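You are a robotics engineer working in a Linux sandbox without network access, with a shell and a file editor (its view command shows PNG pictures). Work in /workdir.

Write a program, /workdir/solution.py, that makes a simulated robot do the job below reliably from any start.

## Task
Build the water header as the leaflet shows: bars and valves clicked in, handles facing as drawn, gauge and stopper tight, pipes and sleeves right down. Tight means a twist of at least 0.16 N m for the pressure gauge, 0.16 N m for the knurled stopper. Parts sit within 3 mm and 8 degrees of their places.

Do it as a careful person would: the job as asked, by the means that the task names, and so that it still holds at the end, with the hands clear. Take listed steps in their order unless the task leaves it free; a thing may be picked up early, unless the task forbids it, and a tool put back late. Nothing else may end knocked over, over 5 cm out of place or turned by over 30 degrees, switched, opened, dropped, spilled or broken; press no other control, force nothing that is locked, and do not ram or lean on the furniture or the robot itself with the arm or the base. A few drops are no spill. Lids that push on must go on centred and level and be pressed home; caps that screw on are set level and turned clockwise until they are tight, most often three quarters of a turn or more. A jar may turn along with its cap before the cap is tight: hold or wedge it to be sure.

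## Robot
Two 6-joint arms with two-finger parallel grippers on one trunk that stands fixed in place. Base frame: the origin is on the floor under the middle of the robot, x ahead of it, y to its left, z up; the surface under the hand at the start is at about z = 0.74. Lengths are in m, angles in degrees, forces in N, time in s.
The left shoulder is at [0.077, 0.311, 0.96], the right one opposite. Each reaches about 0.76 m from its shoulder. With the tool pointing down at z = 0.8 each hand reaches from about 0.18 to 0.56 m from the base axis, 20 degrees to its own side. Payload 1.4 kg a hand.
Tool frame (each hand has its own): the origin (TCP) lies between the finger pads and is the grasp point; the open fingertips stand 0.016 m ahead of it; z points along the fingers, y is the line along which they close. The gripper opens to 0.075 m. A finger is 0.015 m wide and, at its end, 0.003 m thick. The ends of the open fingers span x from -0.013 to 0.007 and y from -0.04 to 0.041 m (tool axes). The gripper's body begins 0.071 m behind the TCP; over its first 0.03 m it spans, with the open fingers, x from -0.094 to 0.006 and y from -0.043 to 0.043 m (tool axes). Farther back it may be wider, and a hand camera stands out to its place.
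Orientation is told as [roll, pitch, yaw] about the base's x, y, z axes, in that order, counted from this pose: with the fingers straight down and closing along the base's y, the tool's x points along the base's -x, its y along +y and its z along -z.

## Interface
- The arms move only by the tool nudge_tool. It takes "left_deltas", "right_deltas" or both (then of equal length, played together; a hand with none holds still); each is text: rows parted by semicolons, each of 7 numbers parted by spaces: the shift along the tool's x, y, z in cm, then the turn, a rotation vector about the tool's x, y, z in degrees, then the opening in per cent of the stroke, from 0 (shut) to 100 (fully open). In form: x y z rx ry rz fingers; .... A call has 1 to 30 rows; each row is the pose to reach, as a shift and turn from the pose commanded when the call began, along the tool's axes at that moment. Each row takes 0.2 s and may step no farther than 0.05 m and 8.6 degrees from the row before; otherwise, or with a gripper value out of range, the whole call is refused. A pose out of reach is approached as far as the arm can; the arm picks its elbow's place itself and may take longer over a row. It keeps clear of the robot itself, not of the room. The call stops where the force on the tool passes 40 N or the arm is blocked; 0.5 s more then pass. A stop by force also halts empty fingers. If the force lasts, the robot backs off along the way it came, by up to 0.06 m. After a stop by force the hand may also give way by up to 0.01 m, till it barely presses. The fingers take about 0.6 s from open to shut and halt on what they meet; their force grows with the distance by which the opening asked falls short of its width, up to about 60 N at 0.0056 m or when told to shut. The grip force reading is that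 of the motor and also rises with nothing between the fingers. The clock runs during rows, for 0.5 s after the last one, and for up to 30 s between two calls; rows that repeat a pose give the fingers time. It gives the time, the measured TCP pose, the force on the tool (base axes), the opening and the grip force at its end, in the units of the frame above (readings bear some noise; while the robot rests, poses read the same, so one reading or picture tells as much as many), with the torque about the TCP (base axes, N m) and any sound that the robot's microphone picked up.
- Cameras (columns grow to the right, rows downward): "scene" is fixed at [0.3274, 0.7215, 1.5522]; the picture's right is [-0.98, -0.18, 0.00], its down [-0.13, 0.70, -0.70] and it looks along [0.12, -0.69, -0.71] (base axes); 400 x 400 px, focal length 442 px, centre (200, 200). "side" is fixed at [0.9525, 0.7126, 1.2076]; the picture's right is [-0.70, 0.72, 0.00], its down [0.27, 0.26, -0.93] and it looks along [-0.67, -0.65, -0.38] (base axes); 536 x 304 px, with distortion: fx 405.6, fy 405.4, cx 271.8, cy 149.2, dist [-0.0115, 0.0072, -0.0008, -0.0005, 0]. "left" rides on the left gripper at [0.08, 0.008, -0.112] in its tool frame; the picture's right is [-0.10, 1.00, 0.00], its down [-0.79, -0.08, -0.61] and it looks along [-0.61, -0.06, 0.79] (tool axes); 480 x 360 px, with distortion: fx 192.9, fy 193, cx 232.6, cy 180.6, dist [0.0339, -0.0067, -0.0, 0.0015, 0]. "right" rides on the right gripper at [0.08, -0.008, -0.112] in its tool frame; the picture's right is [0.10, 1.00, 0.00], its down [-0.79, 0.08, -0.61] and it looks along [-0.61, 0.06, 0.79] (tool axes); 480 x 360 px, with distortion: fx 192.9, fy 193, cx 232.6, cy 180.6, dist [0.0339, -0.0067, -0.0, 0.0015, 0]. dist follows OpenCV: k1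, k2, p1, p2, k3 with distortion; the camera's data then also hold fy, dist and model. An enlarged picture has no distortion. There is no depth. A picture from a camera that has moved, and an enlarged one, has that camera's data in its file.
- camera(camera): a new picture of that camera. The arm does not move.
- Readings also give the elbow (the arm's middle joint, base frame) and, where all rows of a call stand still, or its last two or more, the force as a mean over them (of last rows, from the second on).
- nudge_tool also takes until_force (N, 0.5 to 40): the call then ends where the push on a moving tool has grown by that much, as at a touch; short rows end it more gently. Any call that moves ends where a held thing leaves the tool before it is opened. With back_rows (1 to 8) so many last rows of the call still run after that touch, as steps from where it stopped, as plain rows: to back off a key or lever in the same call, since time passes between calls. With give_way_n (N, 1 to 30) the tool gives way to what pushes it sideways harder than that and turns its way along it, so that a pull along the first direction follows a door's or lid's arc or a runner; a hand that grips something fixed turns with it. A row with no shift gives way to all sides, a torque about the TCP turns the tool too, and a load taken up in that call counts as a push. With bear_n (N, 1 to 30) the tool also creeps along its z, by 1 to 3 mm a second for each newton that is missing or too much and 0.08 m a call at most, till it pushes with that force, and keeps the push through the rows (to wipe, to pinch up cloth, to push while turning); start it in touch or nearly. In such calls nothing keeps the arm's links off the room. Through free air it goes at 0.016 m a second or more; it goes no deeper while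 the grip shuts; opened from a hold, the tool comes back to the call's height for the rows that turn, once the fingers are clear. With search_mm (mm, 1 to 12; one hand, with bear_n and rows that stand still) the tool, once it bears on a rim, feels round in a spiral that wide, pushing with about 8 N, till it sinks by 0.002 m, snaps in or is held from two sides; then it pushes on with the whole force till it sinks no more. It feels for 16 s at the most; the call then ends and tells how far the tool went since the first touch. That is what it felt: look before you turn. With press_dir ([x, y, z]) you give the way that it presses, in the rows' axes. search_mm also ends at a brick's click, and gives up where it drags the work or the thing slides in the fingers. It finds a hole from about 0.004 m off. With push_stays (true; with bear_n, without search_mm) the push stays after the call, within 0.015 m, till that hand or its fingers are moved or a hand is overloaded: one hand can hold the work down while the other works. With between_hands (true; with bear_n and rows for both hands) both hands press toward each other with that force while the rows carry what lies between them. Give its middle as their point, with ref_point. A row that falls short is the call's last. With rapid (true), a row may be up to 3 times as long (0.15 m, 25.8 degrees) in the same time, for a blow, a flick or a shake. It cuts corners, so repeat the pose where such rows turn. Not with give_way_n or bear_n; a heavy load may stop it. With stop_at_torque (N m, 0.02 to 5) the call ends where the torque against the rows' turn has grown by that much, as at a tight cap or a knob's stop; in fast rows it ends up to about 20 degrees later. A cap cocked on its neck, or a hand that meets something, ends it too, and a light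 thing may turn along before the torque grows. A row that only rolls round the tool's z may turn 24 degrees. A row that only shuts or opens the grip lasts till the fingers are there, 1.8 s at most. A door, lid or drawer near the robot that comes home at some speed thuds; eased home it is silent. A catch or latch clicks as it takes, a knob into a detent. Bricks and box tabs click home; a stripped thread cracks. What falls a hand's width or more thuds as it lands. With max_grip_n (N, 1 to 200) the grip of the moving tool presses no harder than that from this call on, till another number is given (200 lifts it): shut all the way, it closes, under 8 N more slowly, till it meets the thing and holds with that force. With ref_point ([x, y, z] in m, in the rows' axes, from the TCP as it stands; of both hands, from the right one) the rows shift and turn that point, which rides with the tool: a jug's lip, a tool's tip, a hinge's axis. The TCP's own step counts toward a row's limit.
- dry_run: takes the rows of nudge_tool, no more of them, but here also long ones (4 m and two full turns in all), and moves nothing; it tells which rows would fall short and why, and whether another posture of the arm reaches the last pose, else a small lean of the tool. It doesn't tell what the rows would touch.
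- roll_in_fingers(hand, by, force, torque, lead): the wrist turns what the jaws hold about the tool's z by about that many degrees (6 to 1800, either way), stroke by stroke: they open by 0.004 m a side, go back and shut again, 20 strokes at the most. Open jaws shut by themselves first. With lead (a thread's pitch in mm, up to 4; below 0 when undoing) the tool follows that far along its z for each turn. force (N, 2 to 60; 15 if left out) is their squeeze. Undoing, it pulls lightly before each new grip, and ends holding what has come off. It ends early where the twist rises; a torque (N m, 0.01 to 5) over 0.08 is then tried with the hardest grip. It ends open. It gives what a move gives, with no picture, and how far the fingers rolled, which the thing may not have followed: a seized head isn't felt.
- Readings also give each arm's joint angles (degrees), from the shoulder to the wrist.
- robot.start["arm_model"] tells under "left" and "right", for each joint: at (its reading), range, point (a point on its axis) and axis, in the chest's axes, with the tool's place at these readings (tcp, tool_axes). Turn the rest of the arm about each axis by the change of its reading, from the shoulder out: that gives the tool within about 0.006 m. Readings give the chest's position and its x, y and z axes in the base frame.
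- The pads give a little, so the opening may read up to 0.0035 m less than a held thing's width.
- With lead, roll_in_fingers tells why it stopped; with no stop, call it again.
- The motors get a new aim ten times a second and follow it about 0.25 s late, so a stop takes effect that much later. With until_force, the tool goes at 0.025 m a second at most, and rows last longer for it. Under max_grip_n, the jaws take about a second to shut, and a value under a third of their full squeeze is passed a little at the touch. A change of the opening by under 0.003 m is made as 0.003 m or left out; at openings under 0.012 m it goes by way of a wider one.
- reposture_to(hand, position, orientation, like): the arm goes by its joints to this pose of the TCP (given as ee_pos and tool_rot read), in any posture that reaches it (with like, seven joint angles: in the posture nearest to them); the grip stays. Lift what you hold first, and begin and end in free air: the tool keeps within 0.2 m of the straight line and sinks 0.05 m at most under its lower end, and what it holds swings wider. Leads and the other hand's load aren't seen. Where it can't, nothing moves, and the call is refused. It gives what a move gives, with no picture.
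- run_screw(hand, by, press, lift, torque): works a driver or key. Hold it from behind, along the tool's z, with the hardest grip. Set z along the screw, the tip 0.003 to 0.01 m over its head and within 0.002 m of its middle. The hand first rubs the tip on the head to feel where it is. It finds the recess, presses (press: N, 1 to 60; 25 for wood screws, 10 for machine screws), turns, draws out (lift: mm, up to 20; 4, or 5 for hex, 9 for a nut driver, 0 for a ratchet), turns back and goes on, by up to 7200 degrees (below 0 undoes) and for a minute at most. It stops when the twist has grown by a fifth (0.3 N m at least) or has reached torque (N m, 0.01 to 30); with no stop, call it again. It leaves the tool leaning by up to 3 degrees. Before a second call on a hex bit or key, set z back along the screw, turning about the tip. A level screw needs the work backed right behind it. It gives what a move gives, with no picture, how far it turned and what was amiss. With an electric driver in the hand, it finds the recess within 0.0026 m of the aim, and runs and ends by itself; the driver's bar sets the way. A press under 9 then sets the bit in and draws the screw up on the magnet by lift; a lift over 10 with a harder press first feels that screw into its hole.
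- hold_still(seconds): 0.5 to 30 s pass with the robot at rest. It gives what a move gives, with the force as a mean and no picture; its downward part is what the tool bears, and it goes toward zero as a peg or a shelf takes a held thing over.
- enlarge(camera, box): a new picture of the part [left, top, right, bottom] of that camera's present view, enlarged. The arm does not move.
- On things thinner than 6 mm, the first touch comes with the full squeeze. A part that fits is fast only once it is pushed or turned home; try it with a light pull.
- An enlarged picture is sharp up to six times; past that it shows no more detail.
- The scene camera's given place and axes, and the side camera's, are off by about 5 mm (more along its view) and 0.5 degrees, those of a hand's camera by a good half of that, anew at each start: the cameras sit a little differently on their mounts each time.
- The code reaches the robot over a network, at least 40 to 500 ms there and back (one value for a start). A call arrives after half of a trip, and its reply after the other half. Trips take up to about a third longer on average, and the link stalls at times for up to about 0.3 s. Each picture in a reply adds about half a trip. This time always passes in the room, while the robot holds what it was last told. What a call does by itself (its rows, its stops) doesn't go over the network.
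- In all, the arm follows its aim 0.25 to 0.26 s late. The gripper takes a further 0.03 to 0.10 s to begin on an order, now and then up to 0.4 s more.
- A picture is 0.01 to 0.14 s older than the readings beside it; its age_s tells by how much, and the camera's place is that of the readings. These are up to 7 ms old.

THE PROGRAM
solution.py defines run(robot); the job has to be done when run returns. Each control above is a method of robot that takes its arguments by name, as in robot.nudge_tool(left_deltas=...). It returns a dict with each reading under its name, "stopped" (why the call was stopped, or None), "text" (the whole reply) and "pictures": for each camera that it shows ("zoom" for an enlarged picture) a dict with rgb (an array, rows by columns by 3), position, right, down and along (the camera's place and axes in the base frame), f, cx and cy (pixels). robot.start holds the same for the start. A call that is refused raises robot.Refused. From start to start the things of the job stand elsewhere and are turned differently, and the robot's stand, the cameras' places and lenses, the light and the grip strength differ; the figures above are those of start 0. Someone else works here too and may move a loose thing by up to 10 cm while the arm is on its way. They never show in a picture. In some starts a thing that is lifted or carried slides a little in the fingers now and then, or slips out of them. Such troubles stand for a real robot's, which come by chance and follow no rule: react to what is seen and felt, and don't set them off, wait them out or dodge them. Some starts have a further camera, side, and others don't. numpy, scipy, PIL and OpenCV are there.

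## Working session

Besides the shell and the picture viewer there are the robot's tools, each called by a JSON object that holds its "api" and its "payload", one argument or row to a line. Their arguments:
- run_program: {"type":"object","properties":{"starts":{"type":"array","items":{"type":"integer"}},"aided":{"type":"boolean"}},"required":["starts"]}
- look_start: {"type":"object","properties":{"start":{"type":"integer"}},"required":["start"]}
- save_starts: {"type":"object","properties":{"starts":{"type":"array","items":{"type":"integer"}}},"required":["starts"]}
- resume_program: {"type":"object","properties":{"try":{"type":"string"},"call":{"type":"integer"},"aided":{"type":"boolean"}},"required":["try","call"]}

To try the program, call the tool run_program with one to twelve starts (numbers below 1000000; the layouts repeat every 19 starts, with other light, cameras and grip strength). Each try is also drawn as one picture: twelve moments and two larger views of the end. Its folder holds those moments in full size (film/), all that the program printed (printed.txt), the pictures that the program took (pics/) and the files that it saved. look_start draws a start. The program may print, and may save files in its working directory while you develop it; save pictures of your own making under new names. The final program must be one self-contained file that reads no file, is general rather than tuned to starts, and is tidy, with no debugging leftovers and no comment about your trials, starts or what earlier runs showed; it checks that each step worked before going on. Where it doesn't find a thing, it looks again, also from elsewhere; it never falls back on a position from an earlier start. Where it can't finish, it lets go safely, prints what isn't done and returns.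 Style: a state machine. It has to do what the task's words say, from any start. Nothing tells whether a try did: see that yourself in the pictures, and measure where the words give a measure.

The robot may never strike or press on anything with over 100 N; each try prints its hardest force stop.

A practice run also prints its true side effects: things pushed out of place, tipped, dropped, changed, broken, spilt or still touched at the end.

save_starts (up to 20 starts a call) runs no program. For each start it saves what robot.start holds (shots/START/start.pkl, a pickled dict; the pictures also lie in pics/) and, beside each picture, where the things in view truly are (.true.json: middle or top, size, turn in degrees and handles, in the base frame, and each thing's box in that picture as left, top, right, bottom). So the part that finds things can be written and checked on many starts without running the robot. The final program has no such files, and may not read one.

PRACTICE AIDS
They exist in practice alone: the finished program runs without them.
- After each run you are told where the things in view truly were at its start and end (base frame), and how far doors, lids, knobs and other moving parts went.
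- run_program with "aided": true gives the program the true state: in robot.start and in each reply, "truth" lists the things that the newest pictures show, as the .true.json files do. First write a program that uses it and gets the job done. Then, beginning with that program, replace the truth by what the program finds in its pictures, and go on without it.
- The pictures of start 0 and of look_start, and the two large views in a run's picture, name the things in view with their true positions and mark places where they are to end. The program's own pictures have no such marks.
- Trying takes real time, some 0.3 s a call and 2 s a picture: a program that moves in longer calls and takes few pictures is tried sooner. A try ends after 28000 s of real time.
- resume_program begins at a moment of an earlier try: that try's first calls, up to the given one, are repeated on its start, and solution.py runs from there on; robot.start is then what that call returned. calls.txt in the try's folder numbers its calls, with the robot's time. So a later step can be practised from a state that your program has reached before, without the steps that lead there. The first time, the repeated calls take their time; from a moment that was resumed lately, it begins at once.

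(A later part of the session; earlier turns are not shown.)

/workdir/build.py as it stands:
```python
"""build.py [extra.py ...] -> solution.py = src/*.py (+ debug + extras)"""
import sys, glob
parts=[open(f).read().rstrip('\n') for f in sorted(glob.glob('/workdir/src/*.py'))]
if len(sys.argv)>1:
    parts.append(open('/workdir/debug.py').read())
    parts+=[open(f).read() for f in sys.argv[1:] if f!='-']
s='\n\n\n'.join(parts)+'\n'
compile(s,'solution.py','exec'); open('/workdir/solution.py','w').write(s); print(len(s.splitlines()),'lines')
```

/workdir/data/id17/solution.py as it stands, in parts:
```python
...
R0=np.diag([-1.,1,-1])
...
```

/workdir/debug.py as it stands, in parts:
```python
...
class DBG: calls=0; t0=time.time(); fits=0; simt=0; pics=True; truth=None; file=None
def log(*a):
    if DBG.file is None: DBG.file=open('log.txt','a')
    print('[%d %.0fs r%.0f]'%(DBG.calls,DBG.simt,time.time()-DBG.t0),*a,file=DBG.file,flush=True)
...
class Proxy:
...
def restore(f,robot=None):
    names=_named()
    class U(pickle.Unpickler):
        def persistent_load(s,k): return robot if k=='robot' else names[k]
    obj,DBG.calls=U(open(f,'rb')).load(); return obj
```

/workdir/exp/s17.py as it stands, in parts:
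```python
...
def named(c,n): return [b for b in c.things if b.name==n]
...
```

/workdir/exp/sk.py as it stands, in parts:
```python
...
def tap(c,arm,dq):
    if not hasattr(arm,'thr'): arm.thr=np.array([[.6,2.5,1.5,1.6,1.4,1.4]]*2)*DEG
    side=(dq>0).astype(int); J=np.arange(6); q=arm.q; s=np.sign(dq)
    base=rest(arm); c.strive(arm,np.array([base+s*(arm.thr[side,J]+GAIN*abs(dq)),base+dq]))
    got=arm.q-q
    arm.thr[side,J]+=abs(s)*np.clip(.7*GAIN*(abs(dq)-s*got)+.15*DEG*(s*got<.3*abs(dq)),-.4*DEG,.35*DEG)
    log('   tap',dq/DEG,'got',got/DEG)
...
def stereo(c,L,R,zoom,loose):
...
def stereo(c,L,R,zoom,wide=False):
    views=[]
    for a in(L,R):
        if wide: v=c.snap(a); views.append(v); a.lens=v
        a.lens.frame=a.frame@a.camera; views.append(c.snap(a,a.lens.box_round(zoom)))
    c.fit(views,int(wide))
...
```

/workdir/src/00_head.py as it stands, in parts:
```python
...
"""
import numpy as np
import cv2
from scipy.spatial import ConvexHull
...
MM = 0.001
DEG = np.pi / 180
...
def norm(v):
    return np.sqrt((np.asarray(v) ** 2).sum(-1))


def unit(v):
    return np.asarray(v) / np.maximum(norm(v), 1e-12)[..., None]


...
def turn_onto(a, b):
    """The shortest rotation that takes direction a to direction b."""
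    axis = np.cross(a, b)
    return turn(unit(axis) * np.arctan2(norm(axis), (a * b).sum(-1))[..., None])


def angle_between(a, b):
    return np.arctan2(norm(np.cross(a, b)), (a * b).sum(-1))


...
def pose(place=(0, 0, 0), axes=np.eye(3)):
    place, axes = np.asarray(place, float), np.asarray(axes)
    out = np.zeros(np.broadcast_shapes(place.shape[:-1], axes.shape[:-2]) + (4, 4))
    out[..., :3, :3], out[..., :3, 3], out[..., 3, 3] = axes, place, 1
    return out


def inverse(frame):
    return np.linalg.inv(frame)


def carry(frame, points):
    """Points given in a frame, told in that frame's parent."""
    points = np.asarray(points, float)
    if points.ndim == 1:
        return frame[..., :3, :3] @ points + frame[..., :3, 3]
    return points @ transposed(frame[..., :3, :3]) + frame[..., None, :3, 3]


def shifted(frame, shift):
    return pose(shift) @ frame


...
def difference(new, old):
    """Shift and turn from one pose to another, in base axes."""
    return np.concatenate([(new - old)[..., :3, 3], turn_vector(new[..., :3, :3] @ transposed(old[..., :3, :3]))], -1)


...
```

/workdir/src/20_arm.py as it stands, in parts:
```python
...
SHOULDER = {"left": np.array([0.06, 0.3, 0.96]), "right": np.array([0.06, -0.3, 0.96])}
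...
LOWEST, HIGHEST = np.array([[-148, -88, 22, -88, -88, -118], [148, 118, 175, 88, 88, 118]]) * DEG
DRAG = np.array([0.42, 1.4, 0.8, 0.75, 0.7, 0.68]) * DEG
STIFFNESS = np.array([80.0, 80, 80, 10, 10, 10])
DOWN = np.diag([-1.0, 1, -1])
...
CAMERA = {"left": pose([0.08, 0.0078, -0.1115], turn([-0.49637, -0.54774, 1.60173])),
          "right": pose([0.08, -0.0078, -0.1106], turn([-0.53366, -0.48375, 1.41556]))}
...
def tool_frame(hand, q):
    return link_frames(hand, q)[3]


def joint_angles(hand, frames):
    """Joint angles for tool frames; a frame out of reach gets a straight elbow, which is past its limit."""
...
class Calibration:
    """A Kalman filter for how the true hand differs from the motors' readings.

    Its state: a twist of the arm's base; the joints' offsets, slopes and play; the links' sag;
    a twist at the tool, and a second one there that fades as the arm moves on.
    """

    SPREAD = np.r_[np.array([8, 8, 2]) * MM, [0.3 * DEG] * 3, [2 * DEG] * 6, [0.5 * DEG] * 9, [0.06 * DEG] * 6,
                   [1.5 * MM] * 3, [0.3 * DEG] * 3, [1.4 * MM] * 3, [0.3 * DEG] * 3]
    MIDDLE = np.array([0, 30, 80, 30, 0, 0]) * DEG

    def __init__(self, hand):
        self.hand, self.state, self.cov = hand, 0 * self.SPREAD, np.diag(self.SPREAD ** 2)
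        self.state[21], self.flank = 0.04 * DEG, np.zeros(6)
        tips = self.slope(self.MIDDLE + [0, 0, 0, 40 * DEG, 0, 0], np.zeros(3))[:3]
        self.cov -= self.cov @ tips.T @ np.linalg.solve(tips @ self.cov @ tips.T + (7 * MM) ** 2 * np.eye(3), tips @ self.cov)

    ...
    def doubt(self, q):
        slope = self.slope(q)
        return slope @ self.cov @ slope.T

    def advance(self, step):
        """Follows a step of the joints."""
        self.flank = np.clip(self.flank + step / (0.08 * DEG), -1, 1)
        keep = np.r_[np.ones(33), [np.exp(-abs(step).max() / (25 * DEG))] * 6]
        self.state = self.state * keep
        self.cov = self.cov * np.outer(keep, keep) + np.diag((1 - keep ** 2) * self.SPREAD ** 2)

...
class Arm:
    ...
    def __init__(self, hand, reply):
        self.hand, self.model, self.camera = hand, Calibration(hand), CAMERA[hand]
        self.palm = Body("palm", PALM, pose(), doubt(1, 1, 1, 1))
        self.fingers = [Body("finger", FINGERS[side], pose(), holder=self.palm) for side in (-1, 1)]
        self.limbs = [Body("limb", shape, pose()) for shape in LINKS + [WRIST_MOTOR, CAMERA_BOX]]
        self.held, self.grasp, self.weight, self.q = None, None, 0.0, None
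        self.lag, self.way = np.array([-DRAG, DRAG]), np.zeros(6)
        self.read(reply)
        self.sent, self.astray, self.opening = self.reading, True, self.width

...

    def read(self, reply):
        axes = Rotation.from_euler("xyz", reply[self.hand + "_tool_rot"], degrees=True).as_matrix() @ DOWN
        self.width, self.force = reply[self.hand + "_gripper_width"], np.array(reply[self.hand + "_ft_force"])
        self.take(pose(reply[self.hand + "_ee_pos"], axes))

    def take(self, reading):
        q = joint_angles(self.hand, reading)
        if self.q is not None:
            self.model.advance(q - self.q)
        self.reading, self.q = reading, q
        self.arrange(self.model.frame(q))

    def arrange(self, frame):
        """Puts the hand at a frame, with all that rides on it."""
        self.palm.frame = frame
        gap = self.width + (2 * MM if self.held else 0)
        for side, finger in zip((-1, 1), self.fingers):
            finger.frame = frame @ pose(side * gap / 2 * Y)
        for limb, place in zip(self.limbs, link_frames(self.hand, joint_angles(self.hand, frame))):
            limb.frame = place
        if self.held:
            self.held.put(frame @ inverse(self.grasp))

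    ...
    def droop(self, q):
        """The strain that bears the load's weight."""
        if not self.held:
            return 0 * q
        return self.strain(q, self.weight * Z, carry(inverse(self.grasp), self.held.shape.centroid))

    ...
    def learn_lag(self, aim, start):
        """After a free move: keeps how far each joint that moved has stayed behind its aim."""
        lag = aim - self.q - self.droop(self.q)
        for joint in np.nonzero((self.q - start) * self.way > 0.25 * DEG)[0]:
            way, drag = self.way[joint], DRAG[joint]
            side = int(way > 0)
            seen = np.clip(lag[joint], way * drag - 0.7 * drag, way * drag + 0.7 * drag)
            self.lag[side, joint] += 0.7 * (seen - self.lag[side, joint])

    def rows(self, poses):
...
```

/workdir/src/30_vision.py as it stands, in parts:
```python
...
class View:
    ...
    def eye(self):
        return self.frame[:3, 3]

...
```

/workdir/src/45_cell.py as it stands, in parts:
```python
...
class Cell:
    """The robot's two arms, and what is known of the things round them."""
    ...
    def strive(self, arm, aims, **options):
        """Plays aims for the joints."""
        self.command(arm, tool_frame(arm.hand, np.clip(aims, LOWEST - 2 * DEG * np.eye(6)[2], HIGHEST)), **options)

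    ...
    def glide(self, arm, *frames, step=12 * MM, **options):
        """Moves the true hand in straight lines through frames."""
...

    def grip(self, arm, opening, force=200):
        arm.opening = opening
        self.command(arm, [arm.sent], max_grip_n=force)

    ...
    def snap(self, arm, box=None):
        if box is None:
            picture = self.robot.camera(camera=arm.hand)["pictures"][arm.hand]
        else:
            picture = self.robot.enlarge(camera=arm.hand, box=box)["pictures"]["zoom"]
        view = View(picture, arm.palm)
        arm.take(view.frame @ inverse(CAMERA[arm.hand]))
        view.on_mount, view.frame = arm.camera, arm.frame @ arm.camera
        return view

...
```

```bash
cd /workdir && ./L 030 | cut -d']' -f2-
```

```text
 start [0.5575, 0.1986, 0.9591] [11.4, 31.0, 0.0, 73.7, 40.8, 89.5, -0.3] [3.3, 0.2, 1.5] [0.0, 0.01, -0.01] R [0.0, -0.9, -0.2]
 zero1 [0.5575, 0.1986, 0.959] [11.4, 31.0, 0.0, 73.8, 40.8, 89.5, -0.3] [3.1, 0.0, 1.7] [-0.04, 0.01, 0.02] R [0.5, 0.1, 0.3]
 zero1 [0.5575, 0.1986, 0.959] [11.4, 31.0, 0.0, 73.8, 40.8, 89.5, -0.3] [2.8, -0.5, 1.0] [0.05, 0.0, -0.01] R [1.0, 0.3, 0.1]
 zero1 [0.5574, 0.1986, 0.959] [11.4, 31.0, 0.0, 73.8, 40.8, 89.5, -0.3] [3.1, 0.2, 1.4] [0.04, 0.0, 0.02] R [-0.2, 0.2, -0.1]
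 zero1 [0.5574, 0.1986, 0.9589] [11.4, 31.0, 0.0, 73.8, 40.8, 89.5, -0.3] [3.6, -0.5, 0.3] [0.0, 0.0, 0.01] R [-0.2, 0.2, -0.4]
 zero1 [0.5573, 0.1986, 0.9589] [11.4, 31.0, 0.0, 73.8, 40.8, 89.5, -0.3] [2.7, -0.7, 1.7] [0.02, 0.0, -0.01] R [-0.1, -0.2, -0.1]
 zero4 [0.5573, 0.1986, 0.9588] [11.4, 31.0, 0.0, 73.8, 40.8, 89.5, -0.3] [2.7, -0.5, 1.6] [-0.02, 0.0, -0.01] R [-0.1, 0.0, -0.2]
 zero4 [0.5572, 0.1986, 0.9587] [11.4, 31.0, 0.0, 73.8, 40.8, 89.5, -0.3] [3.3, -0.4, 1.1] [-0.01, 0.0, 0.01] R [0.0, 0.5, -0.5]
 zero4 [0.5572, 0.1986, 0.9587] [11.4, 31.0, 0.0, 73.8, 40.8, 89.5, -0.3] [2.1, -0.1, 0.3] [0.03, 0.01, -0.02] R [0.0, 0.6, -0.4]
 zero4 [0.5571, 0.1986, 0.9586] [11.4, 31.0, 0.0, 73.9, 40.8, 89.5, -0.3] [3.0, -0.1, 0.7] [0.01, 0.02, -0.01] R [-0.2, -0.3, -0.2]
 zero4 [0.5571, 0.1985, 0.9586] [11.4, 31.0, 0.0, 73.9, 40.8, 89.5, -0.3] [2.7, -0.3, 0.1] [-0.03, 0.03, 0.0] R [-0.6, -1.0, 0.8]
    call hold_still right {'seconds': 1} F [-0.8, -0.1, 0.0] w 0.075 | 
 hold [0.5572, 0.1984, 0.9581] [11.4, 31.0, 0.0, 73.9, 40.8, 89.5, -0.3] [2.1, -0.2, 1.7] [0.03, 0.05, -0.01] R [-0.8, -0.1, 0.0]
    call hold_still right {'seconds': 1} F [0.5, -0.1, 0.0] w 0.075 | 
 hold [0.5571, 0.1984, 0.9581] [11.4, 31.0, 0.0, 73.9, 40.8, 89.5, -0.3] [2.2, 0.0, 0.4] [0.0, 0.0, -0.04] R [0.5, -0.1, 0.0]
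    call hold_still right {'seconds': 1} F [0.0, 0.5, -0.3] w 0.075 | 
 hold [0.5571, 0.1984, 0.958] [11.4, 31.0, 0.0, 73.9, 40.8, 89.5, -0.3] [1.3, -0.7, 0.8] [0.06, 0.03, 0.0] R [0.0, 0.5, -0.3]
    call hold_still right {'seconds': 1} F [0.2, 0.4, 0.1] w 0.075 | 
 hold [0.557, 0.1984, 0.958] [11.4, 31.0, 0.0, 73.9, 40.8, 89.5, -0.3] [2.3, 0.0, 1.3] [0.03, 0.01, -0.05] R [0.2, 0.4, 0.1]
 pulse j4 0.01 [0.557, 0.1982, 0.9579] [11.4, 31.0, 0.0, 73.9, 40.8, 89.5, -0.3] [0.8, -0.5, 0.1] [0.01, -0.01, 0.02] R [0.2, 0.5, 0.9]
 pulse j4 0.01 [0.557, 0.1982, 0.9579] [11.4, 31.0, 0.0, 73.9, 40.8, 89.5, -0.3] [0.3, 0.8, -0.9] [0.0, 0.01, 0.0] R [-0.2, -1.0, 1.2]
 pulse j4 0.01 [0.557, 0.1984, 0.9578] [11.4, 31.0, 0.0, 73.9, 40.8, 89.5, -0.3] [0.4, -0.1, -0.4] [-0.01, 0.04, 0.03] R [-0.3, 0.1, -1.1]
 pulse j4 0.01 [0.557, 0.1985, 0.9578] [11.4, 31.0, 0.0, 73.9, 40.7, 89.5, -0.3] [-1.0, 1.0, -0.1] [-0.02, 0.01, -0.03] R [-0.1, -0.1, 0.0]
 pulse j4 0.01 [0.557, 0.1985, 0.9578] [11.4, 31.0, 0.0, 73.9, 40.7, 89.5, -0.3] [-1.2, 1.1, 1.0] [0.02, 0.02, -0.01] R [0.0, -0.2, 0.4]
 pulse j4 0.05 [0.557, 0.199, 0.9581] [11.3, 31.0, 0.0, 73.9, 40.8, 89.5, -0.3] [1.4, 1.0, 0.8] [0.03, 0.02, -0.01] R [0.0, 0.2, -0.1]
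 pulse j4 0.05 [0.557, 0.199, 0.9581] [11.3, 31.0, 0.0, 73.9, 40.8, 89.5, -0.3] [0.6, 0.2, 0.9] [0.04, 0.0, -0.02] R [-0.7, 0.9, 0.3]
 pulse j4 0.05 [0.557, 0.199, 0.9581] [11.3, 31.0, 0.0, 73.9, 40.7, 89.5, -0.3] [1.4, -1.1, 0.4] [0.0, 0.03, -0.03] R [-0.1, -0.2, -0.6]
 pulse j4 0.05 [0.557, 0.199, 0.9581] [11.3, 31.0, 0.0, 73.9, 40.7, 89.5, -0.3] [1.2, 0.0, 1.0] [0.02, 0.06, -0.01] R [0.1, 0.2, 1.4]
 pulse j4 0.05 [0.557, 0.1986, 0.9581] [11.4, 31.0, 0.0, 74.0, 40.7, 89.5, -0.3] [1.4, 0.5, 0.8] [-0.02, -0.02, -0.01] R [0.0, 0.0, 0.9]
 pulse j4 0.2 [0.557, 0.1991, 0.9579] [11.3, 31.0, 0.0, 74.0, 40.7, 89.5, -0.3] [-1.3, 0.8, -0.6] [0.03, -0.01, -0.02] R [-0.1, 0.1, -0.4]
 pulse j4 0.2 [0.5571, 0.1992, 0.9579] [11.3, 31.0, 0.0, 74.0, 40.7, 89.5, -0.3] [-3.5, 1.1, -1.2] [0.01, -0.01, 0.0] R [0.8, 0.1, 0.5]
 pulse j4 0.2 [0.5571, 0.199, 0.958] [11.3, 31.0, 0.0, 73.9, 40.7, 89.5, -0.3] [-0.1, -0.7, -0.2] [0.02, 0.01, 0.03] R [-0.1, 0.5, -0.2]
 pulse j4 0.2 [0.5571, 0.1989, 0.958] [11.4, 31.0, 0.0, 73.9, 40.8, 89.5, -0.3] [-2.6, -0.5, -0.9] [-0.03, -0.05, -0.01] R [-0.1, 0.3, -0.1]
 pulse j4 0.2 [0.5571, 0.199, 0.9581] [11.3, 31.0, 0.0, 73.9, 40.8, 89.5, -0.3] [-0.1, -0.3, 0.1] [0.02, -0.04, 0.0] R [0.0, 0.5, 0.9]
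 pulse j4 0.6 [0.5571, 0.1989, 0.958] [11.4, 31.0, 0.0, 73.9, 40.8, 89.5, -0.3] [-2.6, 0.4, -1.0] [-0.02, -0.05, -0.06] R [-0.4, 1.2, 0.3]
 pulse j4 0.6 [0.5571, 0.1986, 0.9582] [11.4, 31.0, 0.0, 73.9, 40.8, 89.5, -0.3] [-3.1, 0.9, -1.3] [-0.03, -0.03, 0.01] R [-0.3, 0.1, 0.2]
 pulse j4 0.6 [0.5571, 0.1986, 0.9582] [11.4, 31.0, 0.0, 73.9, 40.8, 89.5, -0.3] [-2.6, 0.6, -1.1] [0.01, 0.02, 0.01] R [-0.5, 0.9, -0.7]
 pulse j4 0.6 [0.5571, 0.1985, 0.9582] [11.4, 31.0, 0.0, 73.9, 40.8, 89.5, -0.3] [-1.7, 0.4, -0.7] [0.0, 0.02, -0.02] R [0.5, 0.0, 0.2]
 pulse j4 0.6 [0.5572, 0.1989, 0.9583] [11.4, 31.0, 0.0, 73.9, 40.8, 89.5, -0.3] [-1.4, -0.2, -1.1] [0.01, -0.04, 0.04] R [0.9, 0.7, 0.8]
 pulse+still j4 0.01 [0.5573, 0.1989, 0.9583] [11.4, 31.0, 0.0, 73.9, 40.8, 89.5, -0.3] [-1.6, 0.9, -1.0] [0.01, -0.01, 0.0] R [0.1, 1.0, -0.1]
 pulse+still j4 0.01 [0.5573, 0.1989, 0.9583] [11.4, 31.0, 0.0, 73.9, 40.8, 89.5, -0.3] [1.2, -0.4, 0.5] [0.03, -0.03, 0.03] R [0.0, 0.1, 0.3]
 pulse+still j4 0.01 [0.5573, 0.1991, 0.9583] [11.3, 31.0, 0.0, 73.9, 40.8, 89.5, -0.3] [0.0, 0.0, 0.1] [0.03, 0.0, -0.03] R [-0.4, 0.6, 0.7]
 pulse+still j4 0.01 [0.5573, 0.1987, 0.9583] [11.4, 31.0, 0.0, 73.9, 40.8, 89.5, -0.3] [-2.1, 0.9, -0.7] [-0.01, -0.01, 0.01] R [0.3, -0.2, -0.5]
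 pulse+still j4 0.01 [0.5573, 0.1989, 0.9584] [11.3, 31.0, 0.0, 73.9, 40.8, 89.5, -0.3] [-0.2, 0.0, -1.0] [0.0, 0.02, -0.01] R [-0.7, 0.6, 1.1]
 pulse+still j4 0.05 [0.5574, 0.1991, 0.9584] [11.3, 31.0, 0.0, 73.9, 40.8, 89.5, -0.3] [-1.7, 0.5, -1.5] [0.02, -0.05, 0.01] R [-1.1, -0.8, -0.6]
 pulse+still j4 0.05 [0.5573, 0.1988, 0.9585] [11.4, 31.0, 0.0, 73.9, 40.8, 89.5, -0.3] [1.7, -0.4, 1.7] [-0.04, -0.01, -0.03] R [0.3, -0.6, 0.1]
 pulse+still j4 0.05 [0.5573, 0.1988, 0.9584] [11.4, 31.0, 0.0, 73.9, 40.8, 89.5, -0.3] [0.6, 0.2, 1.0] [0.03, 0.02, -0.01] R [-1.1, 0.6, -0.5]
 pulse+still j4 0.05 [0.5573, 0.199, 0.9584] [11.3, 31.0, 0.0, 73.9, 40.8, 89.5, -0.3] [-0.4, 1.2, -0.5] [-0.03, 0.0, 0.03] R [0.1, 0.6, 0.5]
 pulse+still j4 0.05 [0.5572, 0.1987, 0.9584] [11.4, 31.0, 0.0, 73.9, 40.8, 89.5, -0.3] [-0.1, -0.2, 0.1] [0.01, -0.01, -0.01] R [0.2, 1.3, -0.8]
 pulse+still j4 0.2 [0.5573, 0.1989, 0.9584] [11.3, 31.0, 0.0, 73.9, 40.8, 89.5, -0.3] [-1.1, -0.5, -0.3] [0.0, 0.0, -0.02] R [-0.2, -0.1, -0.1]
 pulse+still j4 0.2 [0.5572, 0.1985, 0.9584] [11.4, 31.0, 0.0, 73.9, 40.8, 89.5, -0.3] [-2.5, 0.8, -0.7] [0.01, -0.02, -0.06] R [0.4, -0.1, 0.1]
 pulse+still j4 0.2 [0.5572, 0.1983, 0.9584] [11.4, 31.0, 0.0, 73.9, 40.8, 89.5, -0.3] [-0.8, 0.3, -0.3] [0.0, -0.02, -0.01] R [-0.2, 0.0, 0.5]
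 pulse+still j4 0.2 [0.5573, 0.1987, 0.9584] [11.4, 31.0, 0.0, 73.9, 40.8, 89.5, -0.3] [0.0, 0.1, 0.0] [-0.02, -0.03, 0.01] R [1.1, -0.7, -0.6]
 pulse+still j4 0.2 [0.5572, 0.1985, 0.9585] [11.4, 31.0, 0.0, 73.9, 40.8, 89.5, -0.3] [1.6, 0.1, 0.0] [-0.03, 0.02, 0.03] R [0.4, 0.3, 0.5]
 pulse+still j4 0.6 [0.5572, 0.1986, 0.9584] [11.4, 31.0, 0.0, 73.9, 40.8, 89.5, -0.3] [0.7, -0.7, -0.8] [0.0, 0.0, -0.04] R [-0.2, 0.3, 0.2]
 pulse+still j4 0.6 [0.5573, 0.1988, 0.9584] [11.4, 31.0, 0.0, 73.9, 40.8, 89.5, -0.3] [-0.8, 0.9, -1.3] [0.0, 0.0, -0.03] R [-0.3, -0.7, 1.0]
 pulse+still j4 0.6 [0.5573, 0.1985, 0.9584] [11.4, 31.0, 0.0, 73.9, 40.8, 89.5, -0.3] [-1.4, 0.8, -0.4] [-0.02, 0.02, 0.0] R [-0.2, 0.2, -0.1]
 pulse+still j4 0.6 [0.5573, 0.1986, 0.9584] [11.4, 31.0, 0.0, 73.9, 40.8, 89.5, -0.3] [-4.3, 0.5, -1.3] [0.01, -0.05, -0.05] R [-0.2, 0.0, 0.0]
 pulse+still j4 0.6 [0.5574, 0.1986, 0.9584] [11.4, 31.0, 0.0, 73.8, 40.8, 89.5, -0.3] [-0.3, 0.1, -0.2] [-0.04, 0.01, -0.02] R [0.0, 0.0, -0.2]
 step j1 1 [0.5577, 0.2004, 0.9583] [11.2, 31.0, 0.0, 73.8, 40.8, 89.5, -0.3] [-2.5, -0.5, -0.5] [-0.01, 0.0, 0.0] R [0.0, 0.2, 0.7]
 step j1 -1 [0.5574, 0.1979, 0.9584] [11.5, 31.0, 0.0, 73.8, 40.8, 89.5, -0.3] [-1.2, 0.1, -0.9] [-0.05, 0.01, 0.02] R [-1.0, -0.1, 0.4]
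 step j1 1 [0.5577, 0.1998, 0.9585] [11.2, 31.0, 0.0, 73.8, 40.8, 89.5, -0.3] [-1.1, -0.2, 0.3] [-0.02, 0.01, 0.0] R [-0.3, 0.8, 0.3]
 step j1 -1 [0.5573, 0.1979, 0.9584] [11.5, 31.0, 0.0, 73.8, 40.8, 89.5, -0.3] [0.7, -0.7, 0.0] [-0.01, 0.01, 0.01] R [-0.5, -0.5, 0.4]
 step j2 1 [0.5575, 0.1988, 0.9581] [11.4, 31.0, 0.0, 73.9, 40.7, 89.5, -0.3] [-1.8, 0.5, 1.5] [0.0, 0.03, 0.02] R [0.2, -0.1, 0.0]
 step j2 -1 [0.5573, 0.1981, 0.9587] [11.4, 31.0, 0.0, 73.8, 40.8, 89.5, -0.3] [-1.6, 0.3, -1.8] [-0.03, -0.06, -0.04] R [-1.2, 0.7, -0.2]
 step j2 1 [0.5574, 0.1977, 0.9581] [11.5, 31.0, 0.0, 73.8, 40.7, 89.5, -0.3] [-2.2, -0.2, 0.6] [0.0, -0.03, -0.02] R [0.3, -0.1, 0.7]
 step j2 -1 [0.5574, 0.198, 0.9592] [11.4, 30.9, 0.0, 73.8, 40.8, 89.5, -0.3] [1.6, -0.8, -1.0] [-0.01, -0.08, -0.01] R [-0.5, -0.1, 0.3]
 step j3 1 [0.5572, 0.1977, 0.9582] [11.5, 31.0, 0.0, 73.8, 40.8, 89.5, -0.3] [1.1, 0.2, 0.4] [0.01, -0.06, -0.03] R [-0.1, -0.1, 0.7]
 step j3 -1 [0.5572, 0.1975, 0.9585] [11.5, 31.0, 0.0, 73.8, 40.8, 89.5, -0.3] [0.7, -0.3, -0.8] [0.04, -0.02, -0.03] R [0.5, -0.1, -0.2]
 step j3 1 [0.5573, 0.1982, 0.9582] [11.4, 31.0, 0.0, 73.8, 40.8, 89.4, -0.3] [2.3, -0.3, 0.2] [0.02, 0.01, 0.03] R [-0.4, 0.5, -1.4]
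 step j3 -1 [0.5572, 0.1977, 0.9585] [11.5, 31.0, 0.0, 73.8, 40.8, 89.5, -0.3] [2.0, 0.2, 0.0] [0.01, 0.03, -0.01] R [0.0, -0.3, 0.1]
 step j4 1 [0.5574, 0.1988, 0.9585] [11.3, 31.0, 0.0, 73.8, 40.8, 89.4, -0.3] [1.1, 0.4, -0.6] [-0.02, -0.05, -0.02] R [-0.5, -0.1, 0.7]
 step j4 -1 [0.5577, 0.1983, 0.9588] [11.4, 31.0, 0.0, 73.9, 40.7, 89.5, -0.3] [5.0, -1.1, 1.6] [0.06, 0.09, 0.0] R [0.4, -0.6, -0.8]
 step j4 1 [0.5574, 0.1979, 0.9586] [11.5, 31.0, 0.0, 73.9, 40.7, 89.5, -0.3] [-0.8, 0.9, 0.0] [-0.01, -0.04, -0.01] R [0.0, 0.0, 0.6]
 step j4 -1 [0.5576, 0.1982, 0.9585] [11.4, 31.0, 0.0, 73.9, 40.7, 89.5, -0.3] [-4.3, 1.0, -1.6] [-0.02, -0.03, 0.0] R [-1.0, -0.2, 0.1]
 step j5 1 [0.5576, 0.1981, 0.9587] [11.4, 31.0, 0.0, 73.8, 40.7, 89.4, -0.3] [1.3, -0.5, -0.1] [0.05, 0.0, -0.02] R [0.2, 1.3, -0.1]
 step j5 -1 [0.5576, 0.1981, 0.9585] [11.5, 31.0, 0.0, 73.9, 40.7, 89.6, -0.3] [-4.4, 0.3, -1.2] [-0.04, -0.05, -0.05] R [0.0, 0.5, -0.1]
 step j5 1 [0.5577, 0.1983, 0.9586] [11.4, 31.0, 0.0, 73.8, 40.7, 89.4, -0.3] [1.9, 0.3, -0.2] [0.11, -0.01, 0.01] R [0.1, -0.5, 0.4]
 step j5 -1 [0.5576, 0.1982, 0.9585] [11.4, 31.0, 0.0, 73.9, 40.7, 89.5, -0.3] [-2.4, 0.6, -1.0] [-0.07, 0.01, 0.0] R [0.6, 0.2, 0.7]
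 step j6 1 [0.5577, 0.1984, 0.9586] [11.4, 31.0, 0.0, 73.8, 40.7, 89.4, -0.3] [-2.0, 0.7, -0.1] [-0.02, -0.02, 0.06] R [0.1, -0.2, 0.6]
 step j6 -1 [0.5576, 0.1978, 0.9586] [11.5, 31.0, 0.0, 73.8, 40.7, 89.5, -0.2] [-0.6, 0.3, -0.1] [0.02, -0.01, -0.05] R [0.5, 0.1, 0.8]
 step j6 1 [0.5578, 0.1987, 0.9585] [11.4, 31.0, 0.0, 73.8, 40.7, 89.4, -0.3] [-1.8, 0.5, 0.5] [0.02, 0.0, 0.03] R [0.1, -0.2, 0.1]
 step j6 -1 [0.5576, 0.1987, 0.9584] [11.4, 31.0, 0.0, 73.8, 40.8, 89.5, -0.2] [-7.3, 2.0, -3.2] [0.0, -0.08, -0.05] R [0.7, -0.7, 0.6]
```

```bash
cd /workdir
python - <<'EOF'
import re
p='/workdir/src/20_arm.py'; s=open(p).read()
s=s.replace('''DRAG = np.array([0.42, 1.4, 0.8, 0.75, 0.7, 0.68]) * DEG
''','''DRAG = np.array([0.42, 1.4, 0.8, 0.9, 0.78, 0.72]) * DEG
STICKING = np.array([0.45, 2.5, 1.6, 1.35, 1.0, 1.0]) * DEG
TAP_GAIN = np.array([1.0, 1.0, 0.8, 1.9, 2.3, 2.3])
TAP_SCATTER = np.array([0.12, 0.2, 0.4, 0.14, 0.09, 0.12]) * DEG
''')
s=s.replace('''        self.state[21], self.flank = 0.04 * DEG, np.zeros(6)''','''        self.state[21], self.flank = 0.07 * DEG, np.zeros(6)''')
s=s.replace("[0.5 * DEG] * 9, [0.06 * DEG] * 6,","[0.5 * DEG] * 9, [0.03 * DEG] * 6,")
a=s.index('    def read(self, reply):'); b=s.index('    def arrange(self, frame):')
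s=s[:a]+'''    def read(self, reply):
        """Takes the joint angles that agree best with the rounded readings of the joints and of the tool."""
        angles, place, euler, self.width, self.force = (
            np.array(reply[self.hand + "_" + name])
            for name in ("joint angles", "ee_pos", "tool_rot", "gripper_width", "ft_force"))
        side = -1 if self.hand == "left" else 1
        q = (np.delete(angles, 2) - [0, 0, 0, 0, 90, 0]) * [side, 1, 1, 1, side, side] * DEG
        told = pose(place, Rotation.from_euler("xyz", euler, degrees=True).as_matrix() @ DOWN)
        frame, weights = tool_frame(self.hand, q), np.array([9, 9, 9, 1, 1, 1])
        slope = difference(tool_frame(self.hand, q + 1e-5 * np.eye(6)), frame) / 1e-5 * weights
        self.take(q + np.linalg.solve(slope @ slope.T + np.eye(6), slope @ (difference(told, frame) * weights)))

    def take(self, q):
        if self.q is not None:
            self.model.advance(q - self.q)
        self.reading, self.q = tool_frame(self.hand, q), q
        self.arrange(self.model.frame(q))

'''+s[b:]
s=s.replace('''        self.lag, self.way = np.array([-DRAG, DRAG]), np.zeros(6)
''','''        self.lag, self.sticking, self.way = np.array([-DRAG, DRAG]), np.array([STICKING] * 2), np.zeros(6)
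''')
s=s.replace('''            seen = np.clip(lag[joint], way * drag - 0.7 * drag, way * drag + 0.7 * drag)
            self.lag[side, joint] += 0.7 * (seen - self.lag[side, joint])
''','''            seen = np.clip(lag[joint], (way - 0.8) * drag, (way + 0.8) * drag)
            self.lag[side, joint] += 0.4 * (seen - self.lag[side, joint])

    def rest(self):
        """The aims that leave each joint midway between the two ends of its friction."""
        return self.q + self.lag.mean(0) + self.droop(self.q)

    def miss(self, spot, target, sinking):
        """How far a frame that rides on the tool is off a target, and what each joint does about it.

        With sinking, both hold for the moment when the shoulder alone has lowered it to the target's level.
        """
        q = self.q.copy()
        for _ in range(3 if sinking else 1):
            frame = self.model.frame(q) @ spot
            slope = difference(self.model.frame(q + 1e-5 * np.eye(6)) @ spot, frame) / 1e-5
            error = difference(target, frame)
            q[1] += error[2] / slope[1, 2]
        if sinking:
            slope = slope - np.outer(slope[:, 2] / slope[1, 2], slope[1])
        return error, slope, q[1] - self.q[1]

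    def correction(self, error, slope, joints):
        """The steps of those few joints that best undo an error, given how roughly each one steps."""
        best, least = None, np.inf
        for count in range(1, len(joints) + 1):
            for chosen in map(list, combinations(joints, count)):
                some = slope[chosen]
                step = np.linalg.solve(some @ some.T + 1e-5 * np.eye(count), some @ error)
                cost = norm(error - step @ some) ** 2 + 0.12 * ((TAP_SCATTER[chosen] * norm(some)) ** 2).sum()
                if cost < least:
                    best, least = step @ np.eye(6)[chosen], cost
        return best / max(1, abs(best).max() / (1.3 * DEG))
''')
open(p,'w').write(s)
p='/workdir/src/00_head.py'; s=open(p).read()
s=s.replace('import numpy as np\n','from itertools import combinations\n\nimport numpy as np\n'); open(p,'w').write(s)
p='/workdir/src/45_cell.py'; s=open(p).read()
s=s.replace("arm.take(view.frame @ inverse(CAMERA[arm.hand]))","arm.take(joint_angles(arm.hand, view.frame @ inverse(CAMERA[arm.hand])))")
s=s.replace('''    def grip(self, arm,''','''    def tap(self, arm, step):
        """Moves sticking joints by small steps: a short pulse breaks each one loose."""
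        def pulse(angles):
            return TAP_GAIN * (np.maximum(angles, 0) / DEG) ** 0.75 * DEG

        way, start, rest = np.sign(step), arm.q, arm.rest()
        cells = (step > 0).astype(int), np.arange(6)
        peak = rest + way * (arm.sticking[cells] + pulse(abs(step)))
        rows = [peak, rest + step]
        if step[0]:
            peak[0] = start[0] + step[0] + arm.lag[cells][0]
            rows[1:1] = [np.r_[peak[0], rows[1][1:]]] * 2
        self.strive(arm, np.array(rows))
        gone = way * (arm.q - start)
        lack = 0.4 * (pulse(abs(step)) - pulse(gone)) + 0.05 * DEG * (gone < 0.3 * abs(step))
        arm.sticking[cells] += abs(way) * np.clip(lack, -0.25 * DEG, 0.25 * DEG)

    def steer(self, arm, spot, target, weights, tolerance, sinking=False, taps=8):
        """Taps until a frame that rides on the tool is at a target, or will land on it; tells if it is."""
        for left in range(taps, -1, -1):
            error, slope, _ = arm.miss(spot, target, sinking)
            if norm(error * weights) < tolerance or not left:
                return norm(error * weights) < tolerance
            self.tap(arm, arm.correction(error * weights, slope * weights, (0, 3, 4, 5) + (() if sinking else (1,))))

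    def swing(self, arm, angle, force=0.0):
        """Lowers or raises the hand by the shoulder alone, which leaves the other joints stuck where they are."""
        reach = max(abs(angle) + DRAG[1], arm.sticking[int(angle > 0), 1] + 0.9 * DEG)
        aim = arm.rest() + np.sign(angle) * reach * np.eye(6)[1]
        self.strive(arm, np.array([aim, aim]))

    def grip(self, arm,''')
open(p,'w').write(s)
EOF
cat >> debug.py <<'EOF'
_tap=Cell.tap
def _dtap(self,arm,step):
    q=arm.q; _tap(self,arm,step); log('   tap',step/DEG,'got',(arm.q-q)/DEG)
Cell.tap=_dtap
EOF
cat > exp/e14.py <<'EOF'
def run(robot):
    robot=Proxy(robot); DBG.pics=False
    c=restore('/workdir/runs/022_start17/ck/0232_sleevehover.pkl',robot); L,R=c.arms
    for a in c.arms: a.sticking=np.array([STICKING]*2); a.model.state[21]=.07*DEG
    s=L.held; p=named(c,'red pipe stub')[1]; mouth=p.frame@pose([0,0,.08]); zoom=carry(mouth,np.vstack([np.eye(3),-np.eye(3)])*.025)
    out=unit((s.middle-SHOULDER['left'])*[1,1,0]); side=np.cross(Z,out); B=np.array([out,side,Z]); W=np.array([1,1,1,.005,.005,.002]); R0=s.frame[:3,:3]
    def e(): return B@(s.frame[:3,3]-carry(p.frame,[0,0,.08]))/MM
    def entry():
        F=p.frame@pose([0,0,.08]); return pose(F[:3,3],turn_onto(R0[:,2],F[:3,2])@R0)
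    def m(): return B@-L.miss(inverse(L.grasp),entry(),True)[0][:3]/MM
    def see(n):
        before=m(); p.cov=p.cov+doubt(.1,.01,.1,.01); stereo(c,L,R,zoom); log('SEE',n,'pred',before[:2],'land',m()[:2],'now',e(),'tilt %.1f'%(angle_between(s.frame[:3,2],p.frame[:3,2])/DEG),'q1 %.2f'%(L.q[0]/DEG))
    for k in range(7):
        c.glide(L,shifted(L.frame,.03*Z),step=.007); c.glide(L,shifted(entry(),[.003,.003,.03])@L.grasp); c.glide(L,shifted(entry(),[0,0,.011])@L.grasp,step=.006); see('hover')
        for i in range(7):
            if e()[2]<3: c.swing(L,-.6*DEG); see('raised')
            if c.steer(L,inverse(L.grasp),entry(),W,.00028,True,0): break
            c.steer(L,inverse(L.grasp),entry(),W,.00025,True,4); see('lined')
        c.swing(L,L.miss(inverse(L.grasp),shifted(entry(),-.008*Z),True)[2]); see('DROPPED')
EOF
python build.py exp/s17.py exp/sk.py exp/e14.py
```

```text
1494 lines
```

{"api": "resume_program", "payload": {
  "try": "022_start17",
  "call": 232,
  "aided": true
}}

```text
start 17: the program ran to its end; ended at 400 s after 164 calls; force stops 0; side effects: mf ring4 is still touched; picture: runs/031_start17/film.png
truly, at the start (base frame, m): blue pipe stub middle [0.524, 0.539, 0.796], turned -82.0 degrees; copper sleeve middle [0.389, -0.329, 0.764], turned -91.0 degrees; blue pipe stub middle [0.53, 0.49, 0.796], turned -82.0 degrees; copper sleeve middle [0.391, -0.279, 0.764], turned -91.0 degrees; blue pipe stub middle [0.537, 0.44, 0.796], turned -82.0 degrees; copper sleeve middle [0.392, -0.229, 0.764], turned -91.0 degrees; red pipe stub middle [0.543, 0.391, 0.796], turned -82.0 degrees; copper sleeve middle [0.393, -0.179, 0.764], turned -91.0 degrees; red pipe stub middle [0.55, 0.341, 0.796], turned -82.0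 degrees; copper sleeve middle [0.394, -0.129, 0.764], turned -91.0 degrees; cold water bar middle [0.389, 0.289, 0.77], turned 75.0 degrees; blue handled valve middle [0.463, -0.131, 0.778], turned -91.0 degrees; blue handled valve middle [0.462, -0.181, 0.778], turned -91.0 degrees; blue handled valve middle [0.461, -0.231, 0.778], turned -91.0 degrees; hot water bar middle [0.462, 0.431, 0.777], turned -82.0 degrees; red handled valve middle [0.459, -0.281, 0.778], turned -91.0 degrees
truly, at the end (base frame, m): blue pipe stub middle [0.523, 0.539, 0.796], turned -82.0 degrees; copper sleeve middle [0.389, -0.329, 0.764], turned -91.0 degrees; blue pipe stub middle [0.53, 0.49, 0.796], turned -82.0 degrees; copper sleeve middle [0.39, -0.279, 0.764], turned -91.0 degrees; blue pipe stub middle [0.537, 0.44, 0.796], turned -82.0 degrees; copper sleeve middle [0.392, -0.229, 0.764], turned -91.0 degrees; red pipe stub middle [0.543, 0.391, 0.796], turned -82.0 degrees; copper sleeve middle [0.393, -0.179, 0.764], turned -91.0 degrees; red pipe stub middle [0.603, 0.144, 0.898], turned -91.0 degrees; copper sleeve middle [0.604, 0.145, 0.936], turned -69.0 degrees; cold water bar middle [0.39, 0.289, 0.77], turned 77.0 degrees; blue handled valve middle [0.463, -0.131, 0.778], turned -91.0 degrees; blue handled valve middle [0.462, -0.181, 0.778], turned -91.0 degrees; blue handled valve middle [0.461, -0.231, 0.778], turned -91.0 degrees; hot water bar middle [0.602, 0.098, 0.803], turned -90.0 degrees; red handled valve middle [0.596, 0.145, 0.844], turned -93.0 degrees
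```

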